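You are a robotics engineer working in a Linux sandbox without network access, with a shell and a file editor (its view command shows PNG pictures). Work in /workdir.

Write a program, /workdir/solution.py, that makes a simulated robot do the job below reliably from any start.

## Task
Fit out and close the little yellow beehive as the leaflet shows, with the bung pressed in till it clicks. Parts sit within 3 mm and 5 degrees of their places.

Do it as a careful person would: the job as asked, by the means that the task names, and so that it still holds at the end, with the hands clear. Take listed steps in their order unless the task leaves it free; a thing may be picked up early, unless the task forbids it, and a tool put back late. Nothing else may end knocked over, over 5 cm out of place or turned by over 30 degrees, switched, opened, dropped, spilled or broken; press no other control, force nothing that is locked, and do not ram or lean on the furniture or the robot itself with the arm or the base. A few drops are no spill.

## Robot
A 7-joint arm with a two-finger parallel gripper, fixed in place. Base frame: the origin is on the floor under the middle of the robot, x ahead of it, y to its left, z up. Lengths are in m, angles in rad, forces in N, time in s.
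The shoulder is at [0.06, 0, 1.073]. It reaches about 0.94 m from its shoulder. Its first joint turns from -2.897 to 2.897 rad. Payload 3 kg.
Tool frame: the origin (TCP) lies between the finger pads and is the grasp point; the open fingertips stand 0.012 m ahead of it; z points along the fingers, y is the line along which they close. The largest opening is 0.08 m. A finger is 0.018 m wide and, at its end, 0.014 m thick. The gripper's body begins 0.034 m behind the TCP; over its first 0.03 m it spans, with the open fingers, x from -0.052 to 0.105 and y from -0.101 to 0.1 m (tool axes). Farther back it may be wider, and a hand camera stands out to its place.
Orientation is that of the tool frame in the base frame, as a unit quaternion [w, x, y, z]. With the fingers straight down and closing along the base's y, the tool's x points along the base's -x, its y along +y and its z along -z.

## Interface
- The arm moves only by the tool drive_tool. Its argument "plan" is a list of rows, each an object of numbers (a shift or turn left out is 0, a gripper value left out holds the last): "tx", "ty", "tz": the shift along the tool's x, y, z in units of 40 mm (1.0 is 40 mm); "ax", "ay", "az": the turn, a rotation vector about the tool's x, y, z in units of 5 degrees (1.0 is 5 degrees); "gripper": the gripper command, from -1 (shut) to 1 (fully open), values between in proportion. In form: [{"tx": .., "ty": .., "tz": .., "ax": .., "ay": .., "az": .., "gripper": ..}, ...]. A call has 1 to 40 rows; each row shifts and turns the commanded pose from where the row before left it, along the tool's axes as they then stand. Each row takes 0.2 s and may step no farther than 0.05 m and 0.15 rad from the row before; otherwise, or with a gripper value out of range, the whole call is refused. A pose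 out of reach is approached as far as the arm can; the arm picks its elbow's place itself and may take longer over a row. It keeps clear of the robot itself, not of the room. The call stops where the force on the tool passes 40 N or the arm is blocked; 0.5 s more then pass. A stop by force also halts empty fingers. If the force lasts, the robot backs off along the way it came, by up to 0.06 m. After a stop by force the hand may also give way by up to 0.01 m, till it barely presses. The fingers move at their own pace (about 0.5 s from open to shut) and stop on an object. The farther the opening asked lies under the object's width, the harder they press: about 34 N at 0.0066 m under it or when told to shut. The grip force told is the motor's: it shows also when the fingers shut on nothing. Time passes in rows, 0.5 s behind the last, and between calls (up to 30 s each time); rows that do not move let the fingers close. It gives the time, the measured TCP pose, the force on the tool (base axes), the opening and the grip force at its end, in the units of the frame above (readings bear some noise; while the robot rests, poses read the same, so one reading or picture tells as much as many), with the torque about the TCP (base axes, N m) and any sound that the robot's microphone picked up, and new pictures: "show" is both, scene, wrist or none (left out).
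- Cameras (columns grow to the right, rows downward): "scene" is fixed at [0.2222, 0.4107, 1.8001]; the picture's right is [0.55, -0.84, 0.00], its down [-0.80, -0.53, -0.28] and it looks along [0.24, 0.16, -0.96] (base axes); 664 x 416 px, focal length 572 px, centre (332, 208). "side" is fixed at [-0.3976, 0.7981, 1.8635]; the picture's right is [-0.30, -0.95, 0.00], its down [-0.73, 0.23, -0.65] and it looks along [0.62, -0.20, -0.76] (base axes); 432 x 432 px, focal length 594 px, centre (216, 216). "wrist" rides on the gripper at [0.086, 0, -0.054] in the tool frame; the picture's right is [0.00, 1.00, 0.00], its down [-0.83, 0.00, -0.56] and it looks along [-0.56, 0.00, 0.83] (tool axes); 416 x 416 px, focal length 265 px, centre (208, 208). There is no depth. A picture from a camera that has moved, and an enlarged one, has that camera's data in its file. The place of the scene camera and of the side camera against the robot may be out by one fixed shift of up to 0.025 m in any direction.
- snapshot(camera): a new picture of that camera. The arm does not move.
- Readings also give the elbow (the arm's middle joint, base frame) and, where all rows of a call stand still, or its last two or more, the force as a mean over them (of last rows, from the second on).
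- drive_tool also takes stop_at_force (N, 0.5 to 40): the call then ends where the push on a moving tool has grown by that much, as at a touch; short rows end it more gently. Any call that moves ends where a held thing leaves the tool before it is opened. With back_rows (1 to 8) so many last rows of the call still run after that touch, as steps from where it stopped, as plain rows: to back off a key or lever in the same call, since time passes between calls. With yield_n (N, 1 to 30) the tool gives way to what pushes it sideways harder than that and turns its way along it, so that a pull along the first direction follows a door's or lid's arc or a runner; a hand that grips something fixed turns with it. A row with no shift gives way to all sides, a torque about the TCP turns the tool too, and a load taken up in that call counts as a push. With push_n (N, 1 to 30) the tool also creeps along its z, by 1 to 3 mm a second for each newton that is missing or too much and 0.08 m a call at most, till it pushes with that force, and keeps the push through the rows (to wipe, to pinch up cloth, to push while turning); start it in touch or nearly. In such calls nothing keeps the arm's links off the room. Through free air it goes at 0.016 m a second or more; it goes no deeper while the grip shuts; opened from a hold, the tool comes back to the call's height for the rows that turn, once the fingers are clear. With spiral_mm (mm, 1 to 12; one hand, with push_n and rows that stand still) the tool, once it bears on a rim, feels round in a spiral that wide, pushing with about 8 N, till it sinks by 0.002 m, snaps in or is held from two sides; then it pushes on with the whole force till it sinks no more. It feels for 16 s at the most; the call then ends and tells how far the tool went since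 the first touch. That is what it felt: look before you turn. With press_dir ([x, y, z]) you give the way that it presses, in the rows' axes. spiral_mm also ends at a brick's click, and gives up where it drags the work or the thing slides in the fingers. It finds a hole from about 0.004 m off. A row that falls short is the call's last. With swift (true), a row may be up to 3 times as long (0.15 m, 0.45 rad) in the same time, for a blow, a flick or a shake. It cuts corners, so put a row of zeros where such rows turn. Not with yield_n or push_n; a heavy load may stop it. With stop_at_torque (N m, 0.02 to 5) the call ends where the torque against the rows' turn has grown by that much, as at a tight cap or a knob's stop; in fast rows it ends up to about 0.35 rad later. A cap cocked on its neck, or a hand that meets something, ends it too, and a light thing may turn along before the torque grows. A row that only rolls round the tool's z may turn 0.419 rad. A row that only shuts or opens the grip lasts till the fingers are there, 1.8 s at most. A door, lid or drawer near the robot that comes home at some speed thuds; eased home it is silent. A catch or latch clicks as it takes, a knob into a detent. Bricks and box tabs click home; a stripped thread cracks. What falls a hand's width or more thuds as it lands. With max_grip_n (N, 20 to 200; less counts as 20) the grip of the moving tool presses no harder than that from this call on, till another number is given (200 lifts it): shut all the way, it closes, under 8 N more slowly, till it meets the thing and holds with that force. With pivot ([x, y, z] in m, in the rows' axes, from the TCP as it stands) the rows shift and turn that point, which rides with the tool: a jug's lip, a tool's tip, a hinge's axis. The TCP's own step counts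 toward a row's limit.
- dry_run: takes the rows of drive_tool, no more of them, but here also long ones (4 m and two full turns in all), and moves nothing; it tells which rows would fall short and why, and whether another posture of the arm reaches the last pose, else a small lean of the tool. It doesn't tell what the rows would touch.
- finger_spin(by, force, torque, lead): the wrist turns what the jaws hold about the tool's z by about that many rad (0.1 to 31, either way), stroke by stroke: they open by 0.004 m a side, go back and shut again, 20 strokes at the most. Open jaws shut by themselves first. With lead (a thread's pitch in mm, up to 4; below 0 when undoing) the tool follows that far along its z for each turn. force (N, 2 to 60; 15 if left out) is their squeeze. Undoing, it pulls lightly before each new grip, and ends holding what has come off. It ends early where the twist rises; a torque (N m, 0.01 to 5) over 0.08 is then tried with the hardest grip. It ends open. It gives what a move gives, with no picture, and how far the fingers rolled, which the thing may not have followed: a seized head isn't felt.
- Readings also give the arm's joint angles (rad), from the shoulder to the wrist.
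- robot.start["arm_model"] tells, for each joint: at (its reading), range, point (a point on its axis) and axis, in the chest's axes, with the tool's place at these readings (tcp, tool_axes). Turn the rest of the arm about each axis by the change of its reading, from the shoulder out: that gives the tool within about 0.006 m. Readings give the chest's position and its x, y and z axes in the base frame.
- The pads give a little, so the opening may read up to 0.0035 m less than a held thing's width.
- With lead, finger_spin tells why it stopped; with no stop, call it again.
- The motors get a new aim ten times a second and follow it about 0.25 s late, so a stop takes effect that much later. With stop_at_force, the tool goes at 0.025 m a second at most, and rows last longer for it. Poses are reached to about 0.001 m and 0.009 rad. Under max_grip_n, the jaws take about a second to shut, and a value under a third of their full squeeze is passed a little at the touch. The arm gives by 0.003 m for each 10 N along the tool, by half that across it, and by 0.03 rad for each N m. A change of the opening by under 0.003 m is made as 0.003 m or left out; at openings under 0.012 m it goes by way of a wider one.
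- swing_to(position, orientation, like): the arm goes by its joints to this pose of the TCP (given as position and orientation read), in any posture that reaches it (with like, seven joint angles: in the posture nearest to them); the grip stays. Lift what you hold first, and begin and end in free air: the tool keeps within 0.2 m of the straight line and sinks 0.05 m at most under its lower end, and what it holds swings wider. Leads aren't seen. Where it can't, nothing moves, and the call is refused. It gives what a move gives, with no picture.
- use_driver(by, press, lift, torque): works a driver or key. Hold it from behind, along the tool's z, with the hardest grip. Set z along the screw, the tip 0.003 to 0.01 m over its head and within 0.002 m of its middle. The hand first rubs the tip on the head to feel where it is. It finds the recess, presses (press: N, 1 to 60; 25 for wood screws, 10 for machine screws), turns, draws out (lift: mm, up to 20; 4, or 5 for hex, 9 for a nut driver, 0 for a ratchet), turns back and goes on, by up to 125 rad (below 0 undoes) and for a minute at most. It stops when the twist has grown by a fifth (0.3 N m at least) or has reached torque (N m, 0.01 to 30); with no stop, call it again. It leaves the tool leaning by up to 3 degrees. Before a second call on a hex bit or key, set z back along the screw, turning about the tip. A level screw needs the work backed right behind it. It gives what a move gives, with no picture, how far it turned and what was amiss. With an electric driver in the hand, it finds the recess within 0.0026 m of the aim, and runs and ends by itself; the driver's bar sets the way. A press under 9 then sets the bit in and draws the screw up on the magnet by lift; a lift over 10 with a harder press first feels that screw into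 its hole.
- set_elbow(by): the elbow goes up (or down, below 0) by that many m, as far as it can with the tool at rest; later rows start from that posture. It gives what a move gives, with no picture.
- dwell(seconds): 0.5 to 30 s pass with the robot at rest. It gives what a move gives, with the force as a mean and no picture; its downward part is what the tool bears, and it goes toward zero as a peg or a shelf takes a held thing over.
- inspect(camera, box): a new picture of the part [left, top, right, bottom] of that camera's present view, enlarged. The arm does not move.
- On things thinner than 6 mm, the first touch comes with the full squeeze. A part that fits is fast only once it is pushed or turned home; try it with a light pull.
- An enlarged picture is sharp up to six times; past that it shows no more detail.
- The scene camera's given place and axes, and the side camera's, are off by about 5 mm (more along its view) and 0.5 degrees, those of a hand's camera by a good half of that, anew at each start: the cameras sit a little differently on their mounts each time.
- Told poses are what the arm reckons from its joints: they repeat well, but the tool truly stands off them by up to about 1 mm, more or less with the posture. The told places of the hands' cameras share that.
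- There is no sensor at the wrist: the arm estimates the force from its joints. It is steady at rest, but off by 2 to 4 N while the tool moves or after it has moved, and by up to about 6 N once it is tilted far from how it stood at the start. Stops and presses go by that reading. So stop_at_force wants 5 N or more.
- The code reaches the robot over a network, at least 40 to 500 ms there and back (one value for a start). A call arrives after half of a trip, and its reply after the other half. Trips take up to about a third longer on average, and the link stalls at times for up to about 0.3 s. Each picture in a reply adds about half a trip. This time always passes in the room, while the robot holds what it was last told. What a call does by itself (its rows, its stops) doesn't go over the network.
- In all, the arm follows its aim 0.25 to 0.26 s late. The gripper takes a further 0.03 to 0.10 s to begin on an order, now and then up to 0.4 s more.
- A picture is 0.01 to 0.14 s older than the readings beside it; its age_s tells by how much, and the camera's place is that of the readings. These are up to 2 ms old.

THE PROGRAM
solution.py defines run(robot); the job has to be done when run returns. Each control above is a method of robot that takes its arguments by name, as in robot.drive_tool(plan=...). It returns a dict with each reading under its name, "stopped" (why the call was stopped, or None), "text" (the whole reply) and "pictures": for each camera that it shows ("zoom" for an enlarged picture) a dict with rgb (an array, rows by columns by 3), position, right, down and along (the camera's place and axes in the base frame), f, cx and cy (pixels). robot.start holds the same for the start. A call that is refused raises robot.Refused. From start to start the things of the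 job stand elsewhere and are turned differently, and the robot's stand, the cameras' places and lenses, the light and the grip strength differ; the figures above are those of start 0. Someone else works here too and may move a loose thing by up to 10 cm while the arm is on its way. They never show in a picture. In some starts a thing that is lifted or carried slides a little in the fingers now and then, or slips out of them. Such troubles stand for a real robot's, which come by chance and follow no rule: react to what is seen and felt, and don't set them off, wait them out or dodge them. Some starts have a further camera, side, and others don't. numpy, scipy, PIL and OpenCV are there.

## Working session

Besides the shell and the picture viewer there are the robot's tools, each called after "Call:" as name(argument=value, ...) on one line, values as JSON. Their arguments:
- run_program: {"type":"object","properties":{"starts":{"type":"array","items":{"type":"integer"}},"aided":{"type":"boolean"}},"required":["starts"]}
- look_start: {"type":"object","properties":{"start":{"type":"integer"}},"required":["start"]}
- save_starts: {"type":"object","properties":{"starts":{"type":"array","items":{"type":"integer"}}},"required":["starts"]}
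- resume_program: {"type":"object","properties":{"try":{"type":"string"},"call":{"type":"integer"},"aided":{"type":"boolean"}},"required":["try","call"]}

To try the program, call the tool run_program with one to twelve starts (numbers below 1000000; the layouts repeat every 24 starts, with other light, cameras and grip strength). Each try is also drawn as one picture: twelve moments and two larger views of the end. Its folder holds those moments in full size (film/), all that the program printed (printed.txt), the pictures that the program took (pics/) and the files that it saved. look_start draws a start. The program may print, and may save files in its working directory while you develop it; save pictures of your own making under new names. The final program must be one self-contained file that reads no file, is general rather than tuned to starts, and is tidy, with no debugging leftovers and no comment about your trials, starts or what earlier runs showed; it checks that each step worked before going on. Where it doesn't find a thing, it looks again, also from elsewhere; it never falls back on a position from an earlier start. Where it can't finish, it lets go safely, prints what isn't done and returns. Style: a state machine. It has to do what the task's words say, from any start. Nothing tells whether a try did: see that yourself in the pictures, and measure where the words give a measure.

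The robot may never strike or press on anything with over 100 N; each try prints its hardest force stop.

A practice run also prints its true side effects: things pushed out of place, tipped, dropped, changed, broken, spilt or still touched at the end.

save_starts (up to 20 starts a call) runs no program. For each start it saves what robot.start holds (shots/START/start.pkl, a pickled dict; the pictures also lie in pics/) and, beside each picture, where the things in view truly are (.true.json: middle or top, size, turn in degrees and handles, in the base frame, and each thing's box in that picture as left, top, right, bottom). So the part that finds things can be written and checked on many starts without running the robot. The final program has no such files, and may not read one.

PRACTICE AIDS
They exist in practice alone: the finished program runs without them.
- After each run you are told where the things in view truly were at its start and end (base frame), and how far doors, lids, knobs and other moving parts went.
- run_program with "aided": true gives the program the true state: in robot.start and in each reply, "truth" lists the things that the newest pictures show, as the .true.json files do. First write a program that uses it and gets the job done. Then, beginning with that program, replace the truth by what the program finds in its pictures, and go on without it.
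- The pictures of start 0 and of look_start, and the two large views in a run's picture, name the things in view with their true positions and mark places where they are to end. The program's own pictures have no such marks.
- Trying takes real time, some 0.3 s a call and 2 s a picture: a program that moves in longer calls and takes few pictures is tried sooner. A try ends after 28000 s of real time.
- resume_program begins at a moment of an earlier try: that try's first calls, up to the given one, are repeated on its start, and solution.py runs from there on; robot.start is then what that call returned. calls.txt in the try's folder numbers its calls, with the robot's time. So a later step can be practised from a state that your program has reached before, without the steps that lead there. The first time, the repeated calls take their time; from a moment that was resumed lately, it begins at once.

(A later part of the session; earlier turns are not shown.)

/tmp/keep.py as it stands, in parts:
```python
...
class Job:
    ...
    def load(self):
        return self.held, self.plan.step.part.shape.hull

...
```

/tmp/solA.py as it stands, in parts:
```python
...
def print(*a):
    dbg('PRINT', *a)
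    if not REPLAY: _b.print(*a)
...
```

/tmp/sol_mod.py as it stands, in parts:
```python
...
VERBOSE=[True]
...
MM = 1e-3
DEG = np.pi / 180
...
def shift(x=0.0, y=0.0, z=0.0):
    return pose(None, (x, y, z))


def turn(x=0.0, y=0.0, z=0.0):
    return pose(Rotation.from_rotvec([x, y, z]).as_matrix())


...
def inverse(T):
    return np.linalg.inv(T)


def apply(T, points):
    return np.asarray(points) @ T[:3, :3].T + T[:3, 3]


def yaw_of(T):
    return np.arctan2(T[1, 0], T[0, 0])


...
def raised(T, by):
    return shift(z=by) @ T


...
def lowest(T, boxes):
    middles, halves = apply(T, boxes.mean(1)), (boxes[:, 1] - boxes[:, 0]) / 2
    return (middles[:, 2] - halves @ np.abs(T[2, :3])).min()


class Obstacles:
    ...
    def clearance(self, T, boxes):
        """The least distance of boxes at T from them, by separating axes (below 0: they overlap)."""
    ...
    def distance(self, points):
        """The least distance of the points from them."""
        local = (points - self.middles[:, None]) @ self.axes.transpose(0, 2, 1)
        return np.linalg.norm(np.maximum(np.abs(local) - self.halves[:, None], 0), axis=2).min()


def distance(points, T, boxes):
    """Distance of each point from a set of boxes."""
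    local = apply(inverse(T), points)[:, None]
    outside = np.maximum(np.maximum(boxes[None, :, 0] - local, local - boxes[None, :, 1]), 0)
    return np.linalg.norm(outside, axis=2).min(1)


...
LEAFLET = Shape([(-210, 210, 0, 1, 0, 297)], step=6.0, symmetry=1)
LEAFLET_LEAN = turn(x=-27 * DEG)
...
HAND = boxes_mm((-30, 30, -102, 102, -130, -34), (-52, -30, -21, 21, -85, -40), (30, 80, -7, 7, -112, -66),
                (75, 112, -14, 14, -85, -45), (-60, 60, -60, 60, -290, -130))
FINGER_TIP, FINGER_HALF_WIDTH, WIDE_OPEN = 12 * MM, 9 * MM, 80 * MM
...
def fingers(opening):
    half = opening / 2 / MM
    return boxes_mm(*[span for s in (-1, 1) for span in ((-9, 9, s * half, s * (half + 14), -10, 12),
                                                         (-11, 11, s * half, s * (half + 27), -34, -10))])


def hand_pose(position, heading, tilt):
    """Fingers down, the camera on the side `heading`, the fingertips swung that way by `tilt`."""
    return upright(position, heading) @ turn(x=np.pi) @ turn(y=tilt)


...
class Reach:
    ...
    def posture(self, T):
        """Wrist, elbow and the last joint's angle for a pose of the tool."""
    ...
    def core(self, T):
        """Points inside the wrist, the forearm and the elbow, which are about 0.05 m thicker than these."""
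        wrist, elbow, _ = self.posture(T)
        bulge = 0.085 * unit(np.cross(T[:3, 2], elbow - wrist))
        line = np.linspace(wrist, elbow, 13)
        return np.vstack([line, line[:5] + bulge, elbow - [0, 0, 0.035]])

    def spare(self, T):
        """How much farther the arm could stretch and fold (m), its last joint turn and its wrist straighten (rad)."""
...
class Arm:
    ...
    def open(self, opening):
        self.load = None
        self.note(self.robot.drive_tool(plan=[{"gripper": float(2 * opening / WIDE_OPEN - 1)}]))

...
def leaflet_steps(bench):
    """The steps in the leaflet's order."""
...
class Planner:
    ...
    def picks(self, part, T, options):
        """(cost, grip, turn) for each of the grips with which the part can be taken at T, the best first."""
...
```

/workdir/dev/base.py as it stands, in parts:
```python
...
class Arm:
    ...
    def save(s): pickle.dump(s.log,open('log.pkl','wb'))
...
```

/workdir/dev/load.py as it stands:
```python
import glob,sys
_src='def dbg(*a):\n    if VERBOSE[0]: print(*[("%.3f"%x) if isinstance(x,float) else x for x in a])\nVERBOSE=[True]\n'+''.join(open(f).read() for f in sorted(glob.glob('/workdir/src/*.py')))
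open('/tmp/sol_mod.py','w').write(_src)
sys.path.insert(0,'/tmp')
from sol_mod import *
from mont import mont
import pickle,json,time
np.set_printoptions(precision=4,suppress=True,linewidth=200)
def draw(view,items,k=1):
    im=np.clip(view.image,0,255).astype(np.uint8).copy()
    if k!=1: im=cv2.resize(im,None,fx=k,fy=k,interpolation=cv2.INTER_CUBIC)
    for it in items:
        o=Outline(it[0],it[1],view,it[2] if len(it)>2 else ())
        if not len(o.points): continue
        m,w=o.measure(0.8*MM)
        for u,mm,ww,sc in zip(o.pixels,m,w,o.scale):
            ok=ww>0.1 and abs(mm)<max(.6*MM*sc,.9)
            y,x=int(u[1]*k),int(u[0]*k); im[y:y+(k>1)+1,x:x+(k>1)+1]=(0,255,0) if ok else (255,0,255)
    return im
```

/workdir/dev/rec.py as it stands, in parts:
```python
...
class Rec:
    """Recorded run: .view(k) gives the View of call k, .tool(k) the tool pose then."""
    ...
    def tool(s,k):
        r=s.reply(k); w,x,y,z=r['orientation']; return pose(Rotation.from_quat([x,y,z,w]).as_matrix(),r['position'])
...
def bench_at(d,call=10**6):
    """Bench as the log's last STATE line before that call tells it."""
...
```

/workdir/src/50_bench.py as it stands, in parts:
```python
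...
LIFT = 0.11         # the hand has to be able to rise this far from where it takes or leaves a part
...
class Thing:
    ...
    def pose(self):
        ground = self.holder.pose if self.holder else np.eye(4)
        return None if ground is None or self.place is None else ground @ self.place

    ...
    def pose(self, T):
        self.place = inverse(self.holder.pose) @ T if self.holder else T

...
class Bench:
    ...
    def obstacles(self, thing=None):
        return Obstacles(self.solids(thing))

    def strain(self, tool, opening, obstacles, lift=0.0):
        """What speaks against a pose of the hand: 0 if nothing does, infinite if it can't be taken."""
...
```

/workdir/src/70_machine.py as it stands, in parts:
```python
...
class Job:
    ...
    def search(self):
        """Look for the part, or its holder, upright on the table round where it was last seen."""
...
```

```bash
cd /workdir/dev && cat rec.py t_plan.py; cat mkres.py; cat rng
```

```text
from load import *
import re
class Rec:
    """Recorded run: .view(k) gives the View of call k, .tool(k) the tool pose then."""
    def __init__(s,d):
        if not d.startswith('/'): d=(glob.glob('/workdir/runs/%s'%d)+glob.glob('/workdir/runs/%s_*'%d))[0]
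        s.d=d; s.log=sum((pickle.load(open(f,'rb')) for f in sorted(glob.glob(d+'/rec*.pkl'))),[]); s.txt=open(d+'/log.txt').read()
        m=re.findall(r'mount \[([^\]]*)\]',s.txt)
        s.mount=nudged(np.eye(4),np.eye(4),np.array(m[-1].split(),float)*MM_DEG) if m else np.eye(4)
    def reply(s,k):
        while 'position' not in s.log[k][2]: k-=1
        return s.log[k][2]
    def tool(s,k):
        r=s.reply(k); w,x,y,z=r['orientation']; return pose(Rotation.from_quat([x,y,z,w]).as_matrix(),r['position'])
    def view(s,k):
        p=s.log[k][2]['pictures']; name=[n for n in p][0]
        if name=='scene': return View(p[name])
        return View(p[name],s.mount,[(s.tool(k),fingers(s.reply(k)['width'])+[[-1.5*MM],[1.5*MM]]*np.array([1,0,1]))])
    def pics(s): return [k for k,c in enumerate(s.log) if c[0] in('snapshot','inspect')]
    def truth(s,k,name):
        while k>=0:
            t=[x for x in (s.log[k][2].get('truth') or []) if x['name']==name]
            if t: return t
            k-=1
    def img(s,k):
        p=s.log[k][2]['pictures']; return np.asarray(p[[n for n in p][0]]['rgb'])
    def T(s,k,name,near=None):
        t=s.truth(k,name); 
        if near is not None: t=sorted(t,key=lambda x:np.linalg.norm(np.array(x['centre'])-near))
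        return t[0]
def show(ims,cols=3,h=None): mont(ims,'/tmp/a.png',cols,h)
class _R: pass
def bench_at(d,call=10**6):
    """Bench as the log's last STATE line before that call tells it."""
    d=(glob.glob('/workdir/runs/%s'%d)+glob.glob('/workdir/runs/%s_*'%d))[0]; txt=open(d+'/log.txt').read()
    m=[x for x in re.finditer(r'\[(\d+)\] STATE (.*)',txt) if int(x[1])<=call][-1]
    r=_R(); r.start=pickle.load(open('/workdir/shots/0/start.pkl','rb'))
    if glob.glob(d+'/rec*.pkl'): r.start=pickle.load(open(sorted(glob.glob(d+'/rec*.pkl'))[0],'rb'))[0][2]
    b=Bench(Arm(r)); names={t.name:t for t in [b.table,*b.things]}; st=eval(m[2])
    mm=re.findall(r'mount \[([^\]]*)\]',txt); b.arm.mount=nudged(np.eye(4),np.eye(4),np.array(mm[-1].split(),float)*MM_DEG)
    P={n:None if T is None else pose(Rotation.from_matrix(np.array(T)[:,:3]).as_matrix(),np.array(T)[:,3]) for n,h,T in st}
    for n,h,T in st:
        b.lodge(names[n],names.get(h),None if T is None else (inverse(P[h]) if h else np.eye(4))@P[n])
    first=eval(re.search(r'STATE (.*)',txt)[1]); c=np.vstack([names[n].shape.corners(inverse(b.table.pose)@np.vstack([T,[0,0,0,1]])) for n,h,T in first if h=='table' and n!='leaflet' and T])
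    b.extent=ConvexHull(c[:,:2]).equations
    return b
from data import *
class R: pass
LEAF={0:0,2:0,4:0,5:-45,7:0,9:0,11:0,25:0,27:85,30:9,32:0,34:50}
VERBOSE[0]=False
def mk(n):
    r=R(); r.start=pickle.load(open(f'/workdir/shots/{n}/start.pkl','rb')); b=Bench(Arm(r)); T=truth(n)
    b.table.pose=T['mating hive body']
    for th,k in((b.hive,'mating hive body'),(b.rack,'frame holder'),(b.stand,'excluder holder'),(b.feeder,'bee feeder'),(b.block,'entrance block'),(b.board,'crown board'),(b.bung,'feed hole bung'),(b.roof,'hive roof')): th.pose=T[k]
    b.leaflet.pose=b.hive.pose@shift(LEAF[n]*MM,.142)@LEAFLET_LEAN
    b.note_extent()
    return b
def desc(p):
    T=p.step.part.pose@p.pick@p.grip.tool
    s='%s %d'%(p.step.part.name.split()[-1][:4],round(np.arcsin(T[2,0])/DEG))+(' drop%d'%(p.drop*1000) if p.drop else '')
    s+='' if np.allclose(p.grip.entry,p.grip.tool) else ' a%d s%d'%(np.linalg.norm((p.grip.entry-p.grip.tool)[:3,3])*1000,round(wrap(yaw_of(p.grip.entry)-yaw_of(p.grip.tool))/DEG))
    if p.step.aside: s+=' TO w%d %s y%d lean%d/%d'%(p.grip.width*1000,np.round(p.step.seat[:2,3]/MM),yaw_of(p.step.seat)/DEG,lean_of(p.step.seat)/DEG,angle_between(p.place,nearest_turn(p.step.part.shape.alike(np.eye(4)),p.place))/DEG)
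    return s+'(%.1f)'%p.cost
def solve(b,P,st):
    out=[]
    for k in range(4):
        p=P.plan(st)
        if not p:
            c=P.clearing(st)
            if not c: out.append(st.part.name+' NONE'); break
            out.append('CLEAR by %d '%(np.linalg.norm((c.goal-c.part.pose)[:3,3])*1000)+desc(P.plan(c))); b.lodge(c.part,c.base,c.seat); continue
        out.append(desc(p))
        if p.step is st: break
        st.part.holder=b.table; st.part.pose=p.step.goal
    return out
if __name__=='__main__':
  for n in [int(a) for a in sys.argv[1:]] or sorted(RUNS):
    b=mk(n); out=[];t=time.time(); steps=leaflet_steps(b); P=Planner(b,steps); home=b.rack.place
    for i,st in enumerate(steps):
      if not(i<6 and len(sys.argv)>1): out+=solve(b,P,st)
      b.lodge(st.part,st.base,st.seat); b.lodge(b.rack,b.table,home)
    print(n,'|'.join(out),round(time.time()-t,1),flush=True)
# mkres.py RUN CALL [found] : /tmp/res.py, which takes up a recorded try at that call
from t_pose import *
run,k=sys.argv[1],int(sys.argv[2]); R=Rec(run); s=R.log[0][2]
if len(sys.argv)>3: b,p,step=found(run,k); name=step.part.name
else:
    b=bench_at(run,k); name=[m for m in re.finditer(r'\[(\d+)\] == \w+ (.*)',R.txt) if int(m[1])<=k][-1][2]
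p={kk:(np.asarray(v).tolist() if kk!='rgb' else None) for kk,v in s['pictures']['wrist'].items()}
d={kk:np.asarray(s[kk]).tolist() for kk in ('chest position','chest axes','position','orientation','width','elbow','force','joint angles')}
d['arm_model']={kk:np.asarray(v).tolist() for kk,v in s['arm_model'].items()}; d['pictures']={'wrist':p}
st=[(t.name,t.holder and t.holder.name,None if t.place is None else t.place.tolist()) for t in [b.table,*b.things]]
open('/tmp/res.py','w').write('''
START0=%r
START0["pictures"]["wrist"]["rgb"]=np.zeros((416,416,3))
_init=Job.__init__
def _init2(self,robot):
    now=robot.start; robot.start=START0; robot.log[0]=('start',{},START0); _init(self,robot)
    arm,b=self.arm,self.bench; arm.note(robot.dwell(seconds=0.5)); arm.aim=arm.tool; arm.mount=np.array(%r)
    dbg('mount', np.round(offset(arm.mount, np.eye(4)) / MM_DEG, 2))
    names={t.name:t for t in [b.table,*b.things]}
    for n,h,T in %r: b.lodge(names[n],names.get(h),None if T is None else np.array(T))
    b.extent=np.array(%r)
    while self.todo[0].part.name!=%r: self.todo.pop(0)
    self.todo[:]=self.todo[:STEPS]
STEPS=%s
Job.__init__=_init2
Job.find_hive=lambda self: State.GLANCE
'''%(d,b.arm.mount.tolist(),st,b.extent.tolist(),name,__import__('os').environ.get('STEPS','1')))
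print(name)
#!/bin/bash
W=${4:-105} /workdir/dev/lg $1 | awk -F'[][]' -v a=$2 -v b=$3 '$2>=a && $2<=b' | grep -v "STOP touch\|lookout\|at grasp"; echo
```

```bash
cd /workdir/dev && cat > /tmp/x.py <<'E'
from rec import *
VERBOSE[0]=False
b=bench_at('051_start114'); steps=leaflet_steps(b); P=Planner(b,steps)
r=b.arm.reach; print(r.shoulder,r.upper_arm,r.forearm,r.wrist_back,r.wrist_side)
print(b.bung.pose[:3,3], np.linalg.norm((b.bung.pose[:3,3]-r.shoulder)[:2]))
st=[s for s in steps if s.part is b.bung][0]
ob=b.obstacles(b.bung)
ways=P.picks(b.bung,b.bung.pose,st.grips); print(len(ways))
for c,g,spin in ways[:20]:
    T=b.bung.pose@spin@g.entry; print(round(c,2),round(np.arcsin(T[2,0])/DEG),np.round(r.spare(T),3))
ways=P.picks(b.bung,b.bung.pose,P.handles[b.bung]); print(len(ways))
for c,g,spin in ways[:20]:
    T=b.bung.pose@spin@g.entry; print(round(c,2),round(np.arcsin(T[2,0])/DEG),np.round(r.spare(T),3))
bearing=r.bearing(b.bung.pose[:3,3])
for t in range(0,80,4):
    T=hand_pose(b.bung.pose[:3,3]+[0,0,0.0175],bearing,t*DEG)@shift(z=-FINGER_TIP/2); T=raised(T,b.floor+8*MM-lowest(T,fingers(0)[:1]))
    print(t,np.round(r.spare(T),3),np.round(r.spare(raised(T,LIFT)),3),ob.clearance(T,HAND),ob.distance(r.core(T)),b.strain(T,0.05,ob,LIFT))
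E
PYTHONPATH=.:$PYTHONPATH python /tmp/x.py
```

```text
[0.0601 0.     1.0732] 0.3266351022165254 0.3927942082057728 0.20697845 0.08796330319635061
[0.3559 0.8149 0.7398] 0.8669098730571708
0
0
0 [-0.073  0.569  0.506  1.435] [-0.066  0.569  0.506  1.575] 0.03196581141742337 0.007850032780349325 inf
4 [-0.059  0.554  0.506  1.355] [-0.051  0.554  0.506  1.498] 0.030388561615391434 0.015361569592730717 inf
8 [-0.046  0.54   0.506  1.273] [-0.037  0.54   0.506  1.418] 0.028594905325544102 0.016982286627169132 inf
12 [-0.034  0.527  0.506  1.19 ] [-0.023  0.527  0.506  1.337] 0.026593581061027965 0.008935956342734225 inf
16 [-0.023  0.514  0.506  1.105] [-0.011  0.514  0.506  1.255] 0.024394339072487448 0.0009642246087564264 inf
20 [-0.013  0.501  0.506  1.018] [0.001 0.501 0.506 1.042] 0.02200789384582344 0.005842420373097727 inf
24 [-0.004  0.49   0.506  0.863] [0.012 0.49  0.506 0.881] 0.019445871902295846 0.015415829762710265 inf
28 [0.004 0.479 0.506 0.691] [0.022 0.479 0.506 0.744] 0.016720755155279887 0.03309087889480301 inf
32 [0.01  0.469 0.506 0.558] [0.03  0.469 0.506 0.618] 0.013845820099639146 0.037547368842050385 inf
36 [0.015 0.461 0.506 0.439] [0.038 0.461 0.506 0.499] 0.010835073129977451 0.03784706260420331 inf
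40 [0.019 0.453 0.506 0.328] [0.044 0.453 0.506 0.386] 0.007703182302891527 0.02412491765264137 inf
44 [0.021 0.446 0.506 0.226] [0.048 0.446 0.506 0.278] 0.0005729099152842268 0.01223463329426766 inf
48 [0.022 0.44  0.506 0.13 ] [0.051 0.44  0.506 0.175] -0.011056608159042351 0.012761006935644411 inf
52 [0.021 0.435 0.506 0.041] [0.053 0.435 0.506 0.076] -0.023083723349215754 0.016936411162307555 inf
56 [ 0.018  0.431  0.506 -0.04 ] [ 0.053  0.431  0.506 -0.019] -0.0354589410304886 0.0 inf
60 [ 0.015  0.428  0.506 -0.113] [ 0.052  0.428  0.506 -0.108] -0.0481231897765814 0.0 inf
64 [ 0.009  0.427  0.506 -0.175] [ 0.049  0.427  0.506 -0.193] -0.06100764730300769 0.0 inf
68 [ 0.003  0.426  0.506 -0.218] [ 0.044  0.426  0.506 -0.271] -0.07403401186768357 0.0 inf
72 [-0.005  0.427  0.506 -0.203] [ 0.038  0.427  0.506 -0.343] -0.08711527860173332 0.0 inf
76 [-0.015  0.429  0.506 -0.256] [ 0.031  0.429  0.506 -0.407] -0.09815813953662066 0.0 inf
```

```bash
cd /workdir/dev && cat > /tmp/x.py <<'E'
from rec import *
import os
VERBOSE[0]=False
for d in sorted(glob.glob('/workdir/runs/*')):
    if not os.path.exists(d+'/log.txt') or not glob.glob(d+'/rec*.pkl'): continue
    m=re.search(r'start(\d+)',d)
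    if not m or int(m[1])%24 not in (1,4,10,14,18): continue
    try: b=bench_at(os.path.basename(d))
    except Exception as e: continue
    R=Rec(d)
    if b.leaflet.pose is None: continue
    best=[]
    for k,c in enumerate(R.log):
        r=c[2]
        if isinstance(r,dict) and 'elbow' in r:
            e=np.array(r['elbow']); best.append((round(distance(e[None],b.leaflet.pose,LEAFLET.hull)[0],3),k,np.round(apply(inverse(b.leaflet.pose@shift(z=0.297)@inverse(LEAFLET_LEAN)),e),3).tolist(),str(r.get('stopped'))[:60]))
    print(os.path.basename(d),sorted(best)[:1],flush=True)
E
PYTHONPATH=.:$PYTHONPATH python /tmp/x.py; grep -n "core" ../src_bak1/*.py ../src_bak2/*.py ../src_bak3/*.py | head -20
```

```text
019_start1 [(np.float64(0.229), 37, [0.091, 0.057, 0.222], 'None')]
019_start28 [(np.float64(0.135), 83, [0.06, 0.054, 0.124], 'None')]
020_start1 [(np.float64(0.101), 335, [0.018, 0.008, 0.1], 'stopped in row 8: the force on the tool changed by as much a')]
020_start28 [(np.float64(0.121), 387, [-0.037, 0.016, 0.119], 'stopped in row 6: the force on the tool changed by as much a')]
020_start34 [(np.float64(0.167), 79, [-0.039, 0.026, 0.165], 'None')]
032_start38 [(np.float64(0.111), 339, [0.048, 0.042, 0.103], 'None')]
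033_start38 [(np.float64(0.132), 392, [-0.044, 0.017, 0.131], 'stopped in row 6: the force on the tool changed by as much a')]
034_start10 [(np.float64(0.104), 421, [0.018, 0.019, 0.102], 'None')]
034_start4 [(np.float64(0.132), 441, [-0.122, 0.014, 0.132], 'None')]
035_start10 [(np.float64(0.104), 474, [0.016, 0.019, 0.102], 'None')]
035_start49 [(np.float64(0.104), 316, [-0.085, 0.014, 0.103], 'stopped in row 8: the force on the tool changed by as much a')]
036_start52 [(np.float64(0.133), 80, [0.043, 0.048, 0.124], 'None')]
036_start62 [(np.float64(0.1), 590, [0.021, 0.027, 0.096], 'None')]
038_start62 [(np.float64(0.122), 21, [0.037, 0.036, 0.116], 'None')]
039_start73 [(np.float64(0.158), 409, [-0.103, 0.037, 0.154], 'None')]
039_start82 [(np.float64(0.147), 365, [0.071, 0.037, 0.142], 'None')]
040_start100 [(np.float64(0.124), 367, [-0.014, 0.02, 0.122], 'stopped in row 7: the force on the tool changed by as much a')]
040_start97 [(np.float64(0.072), 363, [-0.01, 0.008, 0.072], 'stopped in row 24: the arm was blocked (upper arm on somethi')]
041_start106 [(np.float64(0.116), 415, [0.042, 0.024, 0.114], 'None')]
041_start97 [(np.float64(0.135), 338, [0.019, 0.013, 0.135], 'None')]
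042_start110 [(np.float64(0.133), 388, [-0.058, 0.014, 0.132], 'stopped in row 7: the force on the tool changed by as much a')]
051_start114 [(np.float64(0.124), 398, [-0.033, 0.014, 0.123], 'stopped in row 7: the force on the tool changed by as much a')]
../src_bak1/30_vision.py:176:    scores = []
../src_bak1/30_vision.py:184:        scores.append(np.maximum(agree, 0) @ np.where(outline.on_top[pick], 1.0, 0.5))
../src_bak1/30_vision.py:185:    scores = np.array(scores).reshape([len(r) for r in ranges[3:] + ranges[:3]])
../src_bak1/30_vision.py:186:    peaks = np.argwhere(scores == ndimage.maximum_filter(scores, 3, mode="nearest"))
../src_bak1/30_vision.py:187:    peaks = peaks[np.argsort(-scores[tuple(peaks.T)])[:keep]]
../src_bak1/30_vision.py:244:    """Likely upright poses of the shape on the level `floor` within `radius` of `middle`, with scores."""
../src_bak1/30_vision.py:265:        score = (a - b) / 2 / np.sqrt(np.maximum(power - (a + b) ** 2 / 4, 0) + 8 ** 2)
../src_bak1/30_vision.py:266:        best_yaw[score > best] = yaw
../src_bak1/30_vision.py:267:        best = np.maximum(best, score)
../src_bak1/30_vision.py:283:        R, score = turn(z=yaw_of(hive) + yaw) @ LEAFLET_LEAN, 0
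../src_bak1/30_vision.py:289:            score = score + (shown * np.clip((sample(tone, inner) - sample(tone, outer)) / 25, -1, 1)).sum(1)
../src_bak1/30_vision.py:290:        if score.max() > best:
../src_bak1/30_vision.py:291:            best, best_pose = score.max(), shift(*places[score.argmax()]) @ R
../src_bak1/50_bench.py:81:            for guess, score in spot(shape, view, self.floor if root is thing else was[2, 3], middle, radius, others, 3):
../src_bak1/50_bench.py:82:                if score > best:
../src_bak1/50_bench.py:85:                    if score * backing > best and clearance(T, shape.hull, others) > -6 * MM:
../src_bak1/50_bench.py:86:                        best, best_pose = score * backing, T
../src_bak2/30_vision.py:176:    scores = []
../src_bak2/30_vision.py:184:        scores.append(np.maximum(agree, 0) @ np.where(outline.on_top[pick], 1.0, 0.5))
../src_bak2/30_vision.py:185:    scores = np.array(scores).reshape([len(r) for r in ranges[3:] + ranges[:3]])
```

```bash
cd /workdir/dev && cat > /tmp/x.py <<'E'
from rec import *
VERBOSE[0]=False
R=Rec('040_start97'); b=bench_at('040_start97',363)
for k in range(358,372):
    c=R.log[k]; 
    if 'elbow' in c[2]:
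        print(k,c[0],len(c[1].get('plan',[])),c[2]['text'][:700].replace('\n',' | ')); e=np.array(c[2]['elbow']); print('    ',np.round(apply(inverse(b.leaflet.pose@shift(z=0.297)@inverse(LEAFLET_LEAN)),e),3))
print(R.log[0][2]['arm_model'])
print(apply(b.leaflet.pose,(0,0,0.1485)))
b=bench_at('051_start114'); print(apply(b.leaflet.pose,(0,0,0.1485)), yaw_of(b.leaflet.pose)/DEG)
E
PYTHONPATH=.:$PYTHONPATH python /tmp/x.py; ./rng 040_start97 350 380
```

```text
359 drive_tool 12 clock: 683.5 | position: [0.572, 0.458, 0.8852] | orientation: [-0.224, -0.371, 0.897, -0.089] | force: [1.9, 0.8, 0.0] | ft_torque: [-0.05, 0.04, -0.02] | width: 0.0486 | gripper_force: 38.9 | joint angles: [0.922, 1.098, -0.4, 0.829, 0.298, 1.751, -0.162] | elbow: [0.277, 0.232, 1.1488] | joints allow a turn about the tool's z of: [2.269, -3.665] | the upper arm leant on something, up to 5 N | chest position: [-0.0001, 0.0, 1.073] | chest axes: [[1.0, 0.0, 0.0001], [0.0, 1.0, 0.0], [-0.0001, 0.0, 1.0]] | hardest press of base, trunk or arm so far: 46 N | stops so far: 1
     [0.019 0.015 0.144]
360 drive_tool 4 clock: 685.5 | position: [0.5817, 0.4657, 0.8853] | orientation: [-0.224, -0.371, 0.897, -0.089] | force: [2.1, 2.6, 3.0] | ft_torque: [-0.05, 0.07, 0.01] | width: 0.0486 | gripper_force: 39.7 | joint angles: [0.829, 1.293, -0.365, 0.442, 0.305, 1.918, -0.115] | elbow: [0.3011, 0.2201, 1.085] | joints allow a turn about the tool's z of: [0.0, 0.0] | chest position: [0.0, 0.0, 1.073] | chest axes: [[1.0, 0.0, 0.0], [0.0, 1.0, 0.0], [0.0, 0.0, 1.0]] | hardest press of base, trunk or arm so far: 46 N | stops so far: 1
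     [-0.007  0.007  0.08 ]
363 drive_tool 31 clock: 693.5 | position: [0.5839, 0.4662, 0.8375] | orientation: [-0.222, -0.367, 0.899, -0.088] | force: [2.7, 2.2, 2.4] | ft_torque: [-0.13, 0.07, -0.1] | width: 0.0486 | gripper_force: 39.7 | joint angles: [0.723, 1.302, 0.03, 0.52, -0.042, 1.801, -0.037] | elbow: [0.3029, 0.2179, 1.0771] | joints allow a turn about the tool's z of: [2.094, -3.665] | the forearm leant on something, up to 28 N | chest position: [0.0, 0.0, 1.073] | chest axes: [[1.0, 0.0, 0.0], [0.0, 1.0, 0.0], [0.0, 0.0, 1.0]] | hardest press of base, trunk or arm so far: 46 N | stops so far: 2 | stopped in row 24: the arm was blocked (upper arm on something outside); the commanded pose is now the measured one
     [-0.01   0.008  0.072]
366 drive_tool 11 clock: 698.0 | position: [0.574, 0.4568, 0.8877] | orientation: [-0.221, -0.367, 0.899, -0.088] | force: [1.3, 1.0, 2.2] | ft_torque: [-0.02, -0.09, 0.02] | width: 0.0486 | gripper_force: 39.6 | joint angles: [0.714, 1.052, 0.035, 0.85, -0.042, 1.721, -0.031] | elbow: [0.296, 0.2091, 1.1581] | joints allow a turn about the tool's z of: [2.269, -3.84] | chest position: [0.0, 0.0, 1.073] | chest axes: [[1.0, 0.0, 0.0], [0.0, 1.0, 0.0], [0.0, 0.0, 1.0]] | hardest press of base, trunk or arm so far: 46 N | stops so far: 2
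     [-0.011  0.019  0.153]
367 drive_tool 4 clock: 699.6 | position: [0.5821, 0.4656, 0.8859] | orientation: [-0.222, -0.367, 0.899, -0.088] | force: [0.9, 1.4, 1.6] | ft_torque: [-0.02, -0.07, 0.05] | width: 0.0486 | gripper_force: 39.6 | joint angles: [0.723, 1.201, 0.033, 0.583, -0.042, 1.841, -0.035] | elbow: [0.3019, 0.2161, 1.1109] | joints allow a turn about the tool's z of: [2.094, -3.665] | chest position: [0.0001, 0.0001, 1.073] | chest axes: [[1.0, 0.0, -0.0001], [0.0, 1.0, -0.0001], [0.0001, 0.0001, 1.0]] | hardest press of base, trunk or arm so far: 46 N | stops so far: 2
     [-0.01   0.01   0.106]
370 drive_tool 31 clock: 708.3 | position: [0.5794, 0.4639, 0.7941] | orientation: [-0.222, -0.367, 0.899, -0.088] | force: [0.9, 2.5, 3.3] | ft_torque: [-0.13, -0.18, 0.06] | width: 0.0486 | gripper_force: 39.7 | joint angles: [0.721, 1.288, 0.035, 0.656, -0.045, 1.679, -0.031] | elbow: [0.3039, 0.2171, 1.082] | joints allow a turn about the tool's z of: [2.094, -3.665] | chest position: [0.0, 0.0, 1.073] | chest axes: [[1.0, 0.0, 0.0], [0.0, 1.0, 0.0], [0.0, 0.0, 1.0]] | hardest press of base, trunk or arm so far: 46 N | stops so far: 2
     [-0.011  0.008  0.077]
371 drive_tool 1 clock: 709.3 | position: [0.5794, 0.4637, 0.7931] | orientation: [-0.222, -0.367, 0.899, -0.088] | force: [1.4, 2.1, 3.2] | ft_torque: [-0.12, -0.12, 0.07] | width: 0.0486 | gripper_force: 39.8 | joint angles: [0.719, 1.292, 0.035, 0.654, -0.045, 1.677, -0.031] | elbow: [0.304, 0.217, 1.0811] | joints allow a turn about the tool's z of: [2.094, -3.665] | chest position: [0.0, 0.0, 1.073] | chest axes: [[1.0, 0.0, 0.0], [0.0, 1.0, 0.0], [0.0, 0.0, 1.0]] | hardest press of base, trunk or arm so far: 46 N | stops so far: 2
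     [-0.011  0.008  0.076]
{'at': [0.59725, -0.34383, 0.03543, 2.41623, 0.01379, 1.06832, 0.62413], 'range': [[-2.86234, 2.86234], [-1.72788, 1.72788], [-2.86234, 2.86234], [0.10472, 3.03687], [-2.86234, 2.86234], [-0.57596, 3.12414], [-3.64774, 2.07694]], 'point': [[0.06, 0.0, 0.0], [0.06, 0.0, 0.0], [-0.0281, -0.0599, 0.2975], [0.0345, -0.0138, 0.3253], [0.3392, 0.207, 0.2129], [0.3392, 0.207, 0.2129], [0.4107, 0.2584, 0.106]], 'axis': [[0.0, 0.0, 1.0], [-0.5623, 0.8269, 0.0], [-0.2787, -0.1895, 0.9415], [-0.5895, 0.8077, -0.0119], [0.7115, 0.5122, -0.481], [-0.5842, 0.8116, 0.0002], [0.0004, 0.0005, -1.0]], 'slides': [False, False, False, False, False, False, False], 'tcp': [0.4107, 0.2585, 0.006], 'tool_axes': [[-1.0, 0.0003, -0.0004], [0.0003, 1.0, 0.0005], [0.0004, 0.0005, -1.0]]}
[0.3469 0.2795 0.8729]
[0.2639 0.3554 0.8721] 135.2858859114028
[351] held 0.885 [ 1.1 0.2 0.9 0.2 -5.1 -0.1]
[351] adjust hive body 0.944 [ 0.1 0.2 0.1 0 0 -0.1]
[355] held 0.492 [ 0.2 0.1 2.5 0.3 -5. 0 ]
[355] adjust hive body 0.963 [-0.2 -0.3 0.2 0 0 0 ]
[356] mouth False [ 0.5 0.5 48.6 -1.1 -0.2 0 ]
[356] down False [ 0.5 0.5 48.6 -1.1 -0.2 0 ] [1.9 1.2 2.9]
[358] held 0.800 [-0.3 0.2 1.4 0.2 -5.1 -0.1]
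[358] INSERT FAILED 47.519
[362] HELD1 0.441 [-3.9 0.2 3.9 0.1 -5.1 -0.1]
[362] adjust hive body 0.965 [-0.2 0.9 0 0. 0 -0.4]
[363] STOP stopped in row 24: the arm was blocked (upper arm on something outside); the commanded pose is
[363] mouth False [-1. -4. 57.3 -1.4 0 -0.1]
[363] down False [-1. -4. 57.3 -1.4 0 -0.1] [2.7 2.2 2.4]
[365] HELD1 0.603 [-2.2 0.2 2.8 0.3 -5.1 -0.1]
[365] INSERT FAILED 55.163
[369] held 0.496 [-2.3 0.2 2.8 0.2 -5.1 -0.1]
[369] adjust hive body 0.960 [ 0 0.2 -0.2 0 0 -0.1]
[378] mouth True [-0.3 -0.3 7.2 -1.6 0.1 0.2]
[379] down False [-0.1 -0.4 4.5 -1.7 0 0.1] [4.3 3.4 2.7]
```

Call:
look_start(start=18)

```text
clock: 0.0
position: [-0.0869, 0.4598, 1.0808]
orientation: [0.0, 0.0, 1.0, 0.0]
force: [0.0, 0.0, 0.0]
ft_torque: [0.0, 0.0, 0.0]
width: 0.0799
gripper_force: 0.0
joint angles: [1.018, -0.295, 0.81, 2.264, 0.239, 1.096, 1.693]
elbow: [-0.011, -0.001, 1.3919]
chest position: [0.0001, -0.0001, 1.0729]
chest axes: [[1.0, 0.0002, 0.0], [-0.0002, 1.0, 0.0], [0.0, 0.0, 1.0]]
pictures: runs/052_start18/pics/000_scene.png, runs/052_start18/pics/000_wrist.png, runs/052_start18/pics/000_side.png
```

```bash
cd /workdir && python - <<'E'
from PIL import Image
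ims=[Image.open(f'runs/052_start18/pics/000_{n}.png').convert('RGB') for n in ('scene','side','wrist')]
ims=[i.resize((int(i.width*1.5),int(i.height*1.5))) for i in ims]
W=Image.new('RGB',(max(ims[0].width,ims[1].width+ims[2].width),ims[0].height+max(ims[1].height,ims[2].height)))
W.paste(ims[0],(0,0)); W.paste(ims[1],(0,ims[0].height)); W.paste(ims[2],(ims[1].width,ims[0].height)); W.save('/tmp/a.png')
import json,glob
for f in sorted(glob.glob('shots/*/pics/*.true.json'))[:40]:
    j=json.load(open(f)); j=j if isinstance(j,list) else j.get('things',j)
    for t in j:
        if isinstance(t,dict) and 'leaflet' in t.get('name',''): print(f,t); break
E
grep -c "leant" runs/*/calls.txt | head -0; python - <<'E'
import glob,pickle,re
for d in sorted(glob.glob('/workdir/runs/04[0-2]_*')+glob.glob('/workdir/runs/051_*')):
    log=sum((pickle.load(open(f,'rb')) for f in sorted(glob.glob(d+'/rec*.pkl'))),[])
    print(d[-12:],[(k,re.search(r'the [a-z ]* leant[^\n]*',c[2]['text'])[0]) for k,c in enumerate(log) if isinstance(c[2],dict) and 'leant' in c[2].get('text','')])
E
```

```text
shots/1/pics/000_scene.true.json {'name': 'beehive leaflet', 'centre': [0.33, 0.259, 0.873], 'size': [0.42, 0.193, 0.265], 'yaw': 135.0, 'tilt': 0, 'foot_top_z': [0.74, 1.005], 'box': [223, 6, 426, 156]}
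shots/1/pics/000_side.true.json {'name': 'beehive leaflet', 'centre': [0.33, 0.259, 0.873], 'size': [0.42, 0.193, 0.265], 'yaw': 135.0, 'tilt': 0, 'foot_top_z': [0.74, 1.005], 'box': [199, 83, 360, 243]}
shots/1/pics/000_wrist.true.json {'name': 'beehive leaflet', 'centre': [0.33, 0.259, 0.873], 'size': [0.42, 0.193, 0.265], 'yaw': 135.0, 'tilt': 0, 'foot_top_z': [0.74, 1.005], 'box': [0, 0, 272, 202]}
shots/10/pics/000_scene.true.json {'name': 'beehive leaflet', 'centre': [0.298, 0.297, 0.873], 'size': [0.42, 0.193, 0.265], 'yaw': 136.0, 'tilt': 0, 'foot_top_z': [0.74, 1.005], 'box': [192, 0, 422, 199]}
shots/10/pics/000_side.true.json {'name': 'beehive leaflet', 'centre': [0.298, 0.297, 0.873], 'size': [0.42, 0.193, 0.265], 'yaw': 136.0, 'tilt': 0, 'foot_top_z': [0.74, 1.005], 'box': [230, 42, 432, 268]}
shots/10/pics/000_wrist.true.json {'name': 'beehive leaflet', 'centre': [0.298, 0.297, 0.873], 'size': [0.42, 0.193, 0.265], 'yaw': 136.0, 'tilt': 0, 'foot_top_z': [0.74, 1.005], 'box': [0, 0, 249, 226]}
shots/25/pics/000_scene.true.json {'name': 'beehive leaflet', 'centre': [0.33, 0.259, 0.873], 'size': [0.42, 0.193, 0.265], 'yaw': 135.0, 'tilt': 0, 'foot_top_z': [0.74, 1.005], 'box': [197, 33, 408, 168]}
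shots/25/pics/000_side.true.json {'name': 'beehive leaflet', 'centre': [0.33, 0.259, 0.873], 'size': [0.42, 0.193, 0.265], 'yaw': 135.0, 'tilt': 0, 'foot_top_z': [0.74, 1.005], 'box': [20, 79, 200, 275]}
shots/25/pics/000_wrist.true.json {'name': 'beehive leaflet', 'centre': [0.33, 0.259, 0.873], 'size': [0.42, 0.193, 0.265], 'yaw': 135.0, 'tilt': 0, 'foot_top_z': [0.74, 1.005], 'box': [46, 0, 416, 303]}
shots/28/pics/000_scene.true.json {'name': 'beehive leaflet', 'centre': [0.259, 0.33, 0.873], 'size': [0.42, 0.193, 0.265], 'yaw': 135.0, 'tilt': 0, 'foot_top_z': [0.74, 1.005], 'box': [103, 76, 311, 251]}
shots/28/pics/000_side.true.json {'name': 'beehive leaflet', 'centre': [0.259, 0.33, 0.873], 'size': [0.42, 0.193, 0.265], 'yaw': 135.0, 'tilt': 0, 'foot_top_z': [0.74, 1.005], 'box': [64, 119, 188, 260]}
shots/28/pics/000_wrist.true.json {'name': 'beehive leaflet', 'centre': [0.259, 0.33, 0.873], 'size': [0.42, 0.193, 0.265], 'yaw': 135.0, 'tilt': 0, 'foot_top_z': [0.74, 1.005], 'box': [0, 0, 255, 208]}
040_start100 []
040_start101 []
/040_start96 []
/040_start97 [(336, 'the upper arm leant on something, up to 34 N'), (337, 'the upper arm leant on something, up to 37 N'), (338, 'the upper arm leant on something, up to 37 N'), (339, 'the upper arm leant on something, up to 40 N'), (340, 'the upper arm leant on something, up to 33 N'), (341, 'the upper arm leant on something, up to 33 N'), (342, 'the upper arm leant on something, up to 35 N'), (343, 'the upper arm leant on something, up to 35 N'), (344, 'the upper arm leant on something, up to 35 N'), (345, 'the upper arm leant on something, up to 47 N'), (348, 'the upper arm leant on something, up to 32 N'), (353, 'the upper arm leant on something, up to 8 N'), (356, 'the upper arm leant on something, up to 8 N'), (359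, 'the upper arm leant on something, up to 5 N'), (363, 'the forearm leant on something, up to 28 N')]
/040_start98 []
/040_start99 []
041_start102 []
041_start103 []
041_start104 []
041_start105 []
041_start106 []
041_start107 []
/041_start97 []
042_start102 []
042_start103 []
042_start108 []
042_start109 []
042_start110 []
042_start111 []
051_start112 []
051_start113 []
051_start114 []
051_start115 []
```

View /tmp/a.png

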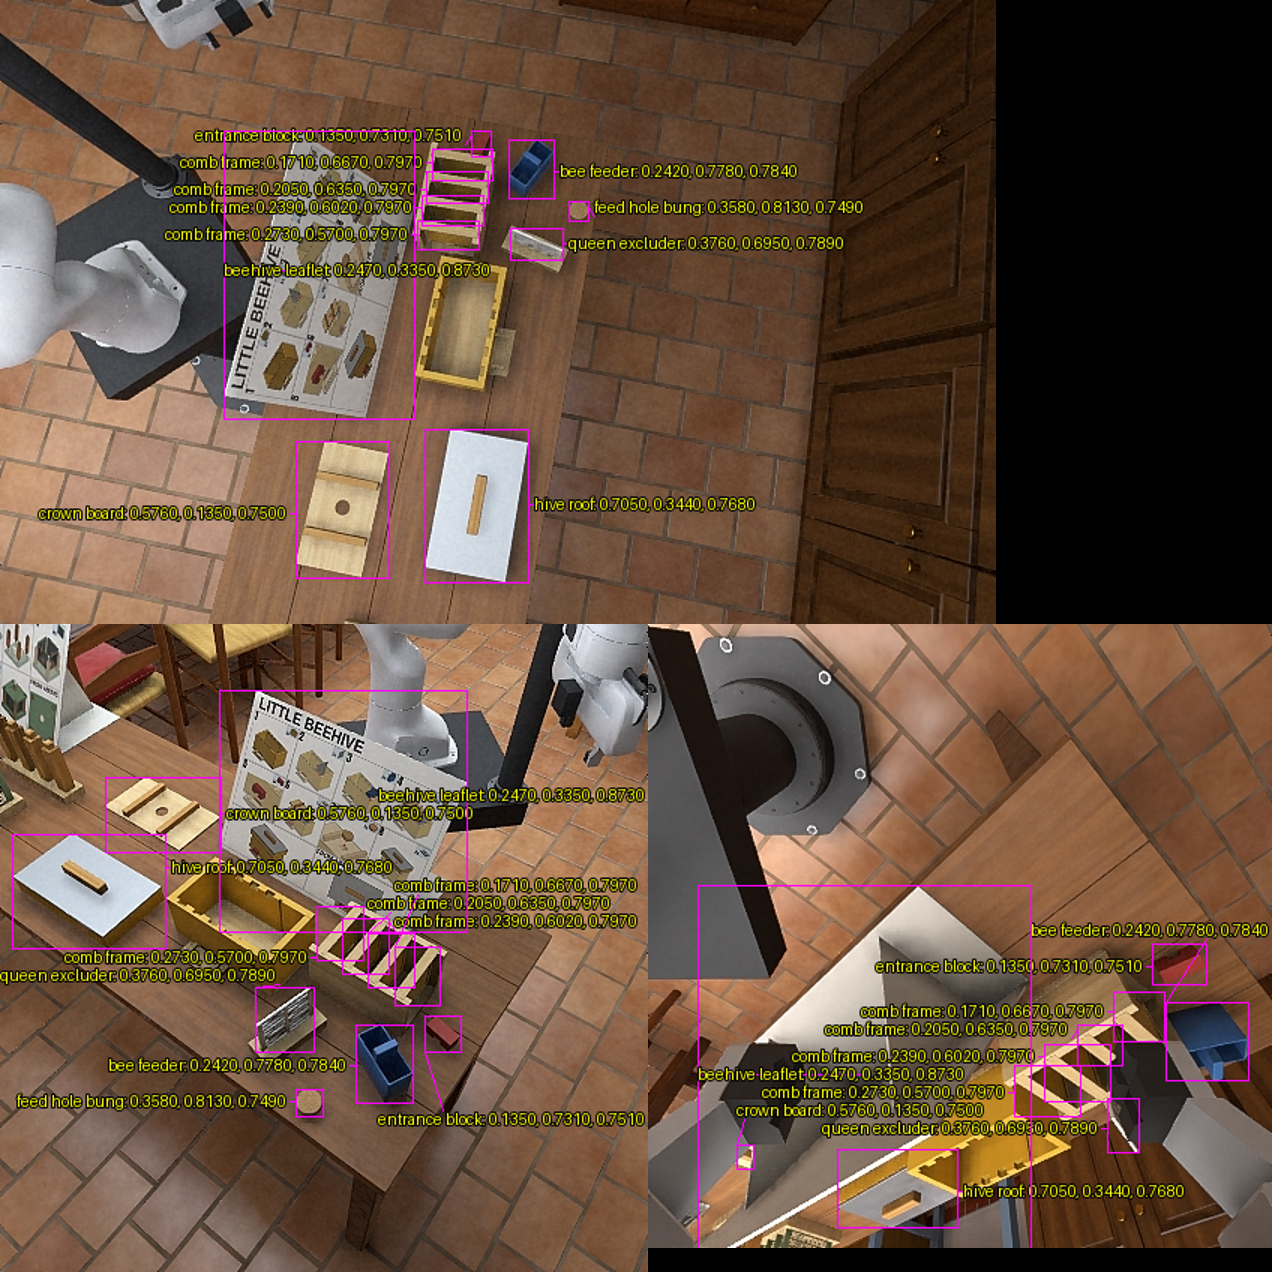

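```bash
cd /workdir/dev && cat > /tmp/x.py <<'E'
from rec import *
VERBOSE[0]=False
R=Rec('040_start97'); b=bench_at('040_start97',363); r=b.arm.reach
def frames(q):
    T=r.chest; out=[]
    for (p,a,z),ang in zip(r.links,q):
        T=T@shift(*p)@turn(*a*(ang-z))@shift(*-p); out.append((apply(T,p),T[:3,:3]@a))
    return out
for k in range(325,400):
    c=R.log[k]; 
    if 'elbow' in c[2]:
        e=np.array(c[2]['elbow']); m=re.search(r'the [a-z ]* leant[^\n]*',c[2]['text']); p,a=frames(c[2]['joint angles'])[3]
        print(k,np.round(apply(inverse(b.leaflet.pose@shift(z=0.297)@inverse(LEAFLET_LEAN)),e),3),np.round(distance(e+np.outer([-.08,-.04,0,.04,.08],a),b.leaflet.pose,LEAFLET.hull),3),c[2]['joint angles'][1:4],round(r.posture(R.tool(k))[1][2]-e[2],3),m and m[0])
E
PYTHONPATH=.:$PYTHONPATH python /tmp/x.py
```

```text
326 [0.03  0.009 0.108] [0.146 0.127 0.108 0.089 0.07 ] [1.225, -0.534, 0.855] 0.011 None
329 [0.029 0.015 0.146] [0.184 0.165 0.147 0.128 0.109] [1.107, -0.539, 0.862] 0.011 None
330 [0.026 0.013 0.138] [0.176 0.157 0.138 0.12  0.101] [1.133, -0.532, 0.806] 0.01 None
333 [0.003 0.008 0.098] [0.136 0.117 0.098 0.079 0.06 ] [1.257, -0.518, 0.555] 0.006 None
336 [0.012 0.006 0.075] [0.112 0.093 0.075 0.057 0.039] [1.323, -0.489, 0.66] 0.007 the upper arm leant on something, up to 34 N
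337 [0.013 0.007 0.075] [0.112 0.093 0.075 0.057 0.039] [1.321, -0.489, 0.675] 0.01 the upper arm leant on something, up to 37 N
338 [0.014 0.006 0.076] [0.112 0.094 0.076 0.058 0.039] [1.321, -0.489, 0.682] 0.006 the upper arm leant on something, up to 37 N
339 [0.014 0.006 0.075] [0.111 0.093 0.075 0.057 0.039] [1.323, -0.487, 0.682] 0.007 the upper arm leant on something, up to 40 N
340 [0.014 0.006 0.075] [0.111 0.093 0.075 0.057 0.038] [1.323, -0.489, 0.686] 0.008 the upper arm leant on something, up to 33 N
341 [0.014 0.007 0.075] [0.112 0.093 0.075 0.057 0.039] [1.323, -0.487, 0.688] 0.007 the upper arm leant on something, up to 33 N
342 [0.014 0.007 0.074] [0.11  0.092 0.074 0.056 0.038] [1.325, -0.487, 0.686] 0.009 the upper arm leant on something, up to 35 N
343 [0.015 0.006 0.074] [0.11  0.092 0.074 0.056 0.038] [1.325, -0.485, 0.686] 0.009 the upper arm leant on something, up to 35 N
344 [0.015 0.006 0.074] [0.11  0.092 0.074 0.056 0.038] [1.325, -0.485, 0.686] 0.009 the upper arm leant on something, up to 35 N
345 [0.014 0.007 0.075] [0.111 0.093 0.075 0.057 0.039] [1.323, -0.482, 0.681] 0.008 the upper arm leant on something, up to 47 N
348 [0.02  0.012 0.13 ] [0.165 0.148 0.13  0.113 0.096] [1.152, -0.49, 0.764] 0.007 the upper arm leant on something, up to 32 N
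349 [0.013 0.009 0.117] [0.152 0.135 0.117 0.1   0.082] [1.192, -0.482, 0.688] 0.006 None
352 [0.02  0.012 0.13 ] [0.165 0.148 0.13  0.113 0.096] [1.15, -0.489, 0.768] 0.006 None
353 [-0.007  0.007  0.078] [0.112 0.095 0.078 0.061 0.045] [1.307, -0.443, 0.44] 0.02 the upper arm leant on something, up to 8 N
356 [0.002 0.006 0.076] [0.105 0.091 0.076 0.062 0.047] [1.307, -0.379, 0.576] 0.003 the upper arm leant on something, up to 8 N
359 [0.019 0.015 0.144] [0.173 0.159 0.144 0.13  0.116] [1.098, -0.4, 0.829] 0.007 the upper arm leant on something, up to 5 N
360 [-0.007  0.007  0.08 ] [0.108 0.094 0.08  0.066 0.052] [1.293, -0.365, 0.442] 0.011 None
363 [-0.01   0.008  0.072] [0.071 0.072 0.072 0.073 0.074] [1.302, 0.03, 0.52] -0.009 the forearm leant on something, up to 28 N
366 [-0.011  0.019  0.153] [0.153 0.153 0.154 0.155 0.156] [1.052, 0.035, 0.85] 0.0 None
367 [-0.01   0.01   0.106] [0.105 0.105 0.106 0.107 0.108] [1.201, 0.033, 0.583] -0.004 None
370 [-0.011  0.008  0.077] [0.076 0.076 0.077 0.078 0.079] [1.288, 0.035, 0.656] -0.002 None
371 [-0.011  0.008  0.076] [0.075 0.075 0.076 0.077 0.079] [1.292, 0.035, 0.654] -0.001 None
372 [-0.011  0.008  0.08 ] [0.078 0.079 0.08  0.081 0.082] [1.278, 0.035, 0.679] -0.0 None
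373 [-0.011  0.008  0.08 ] [0.078 0.079 0.08  0.081 0.082] [1.279, 0.035, 0.677] 0.0 None
374 [-0.011  0.008  0.078] [0.077 0.077 0.078 0.079 0.08 ] [1.285, 0.035, 0.674] -0.002 None
375 [-0.011  0.008  0.077] [0.076 0.076 0.077 0.078 0.08 ] [1.288, 0.035, 0.67] -0.001 None
376 [-0.011  0.007  0.078] [0.077 0.077 0.078 0.079 0.081] [1.285, 0.035, 0.675] -0.001 None
377 [-0.011  0.007  0.078] [0.077 0.077 0.078 0.079 0.081] [1.285, 0.035, 0.675] -0.001 None
378 [-0.011  0.007  0.078] [0.077 0.077 0.078 0.079 0.081] [1.285, 0.035, 0.675] -0.001 None
379 [-0.011  0.007  0.075] [0.074 0.074 0.075 0.076 0.077] [1.293, 0.035, 0.667] -0.001 None
382 [-0.011  0.021  0.16 ] [0.16  0.16  0.161 0.162 0.163] [1.031, 0.042, 0.89] -0.001 None
383 [-0.01   0.012  0.125] [0.124 0.124 0.126 0.127 0.128] [1.14, 0.04, 0.693] -0.0 None
386 [-0.012  0.008  0.084] [0.082 0.083 0.084 0.086 0.087] [1.267, 0.042, 0.689] -0.001 None
387 [-0.012  0.008  0.083] [0.081 0.082 0.083 0.085 0.086] [1.271, 0.042, 0.686] -0.002 None
388 [-0.013  0.008  0.081] [0.079 0.08  0.081 0.082 0.084] [1.278, 0.044, 0.674] -0.001 None
389 [-0.013  0.008  0.081] [0.079 0.08  0.081 0.083 0.084] [1.276, 0.045, 0.677] 0.004 None
390 [-0.013  0.008  0.074] [0.072 0.073 0.074 0.076 0.077] [1.299, 0.044, 0.641] 0.004 None
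391 [-0.013  0.008  0.077] [0.075 0.076 0.077 0.078 0.08 ] [1.288, 0.044, 0.661] 0.005 None
392 [-0.012  0.008  0.076] [0.074 0.075 0.076 0.078 0.079] [1.292, 0.044, 0.654] 0.004 None
393 [-0.013  0.008  0.079] [0.077 0.078 0.079 0.081 0.082] [1.283, 0.045, 0.668] 0.001 None
394 [-0.013  0.008  0.082] [0.08  0.081 0.082 0.083 0.085] [1.274, 0.045, 0.686] 0.003 None
395 [-0.014  0.008  0.084] [0.082 0.083 0.084 0.085 0.087] [1.267, 0.047, 0.702] 0.0 None
398 [-0.014  0.008  0.084] [0.082 0.083 0.084 0.085 0.087] [1.267, 0.047, 0.7] 0.001 None
399 [-0.015  0.025  0.172] [0.171 0.172 0.174 0.175 0.176] [0.993, 0.056, 0.918] -0.001 None
```

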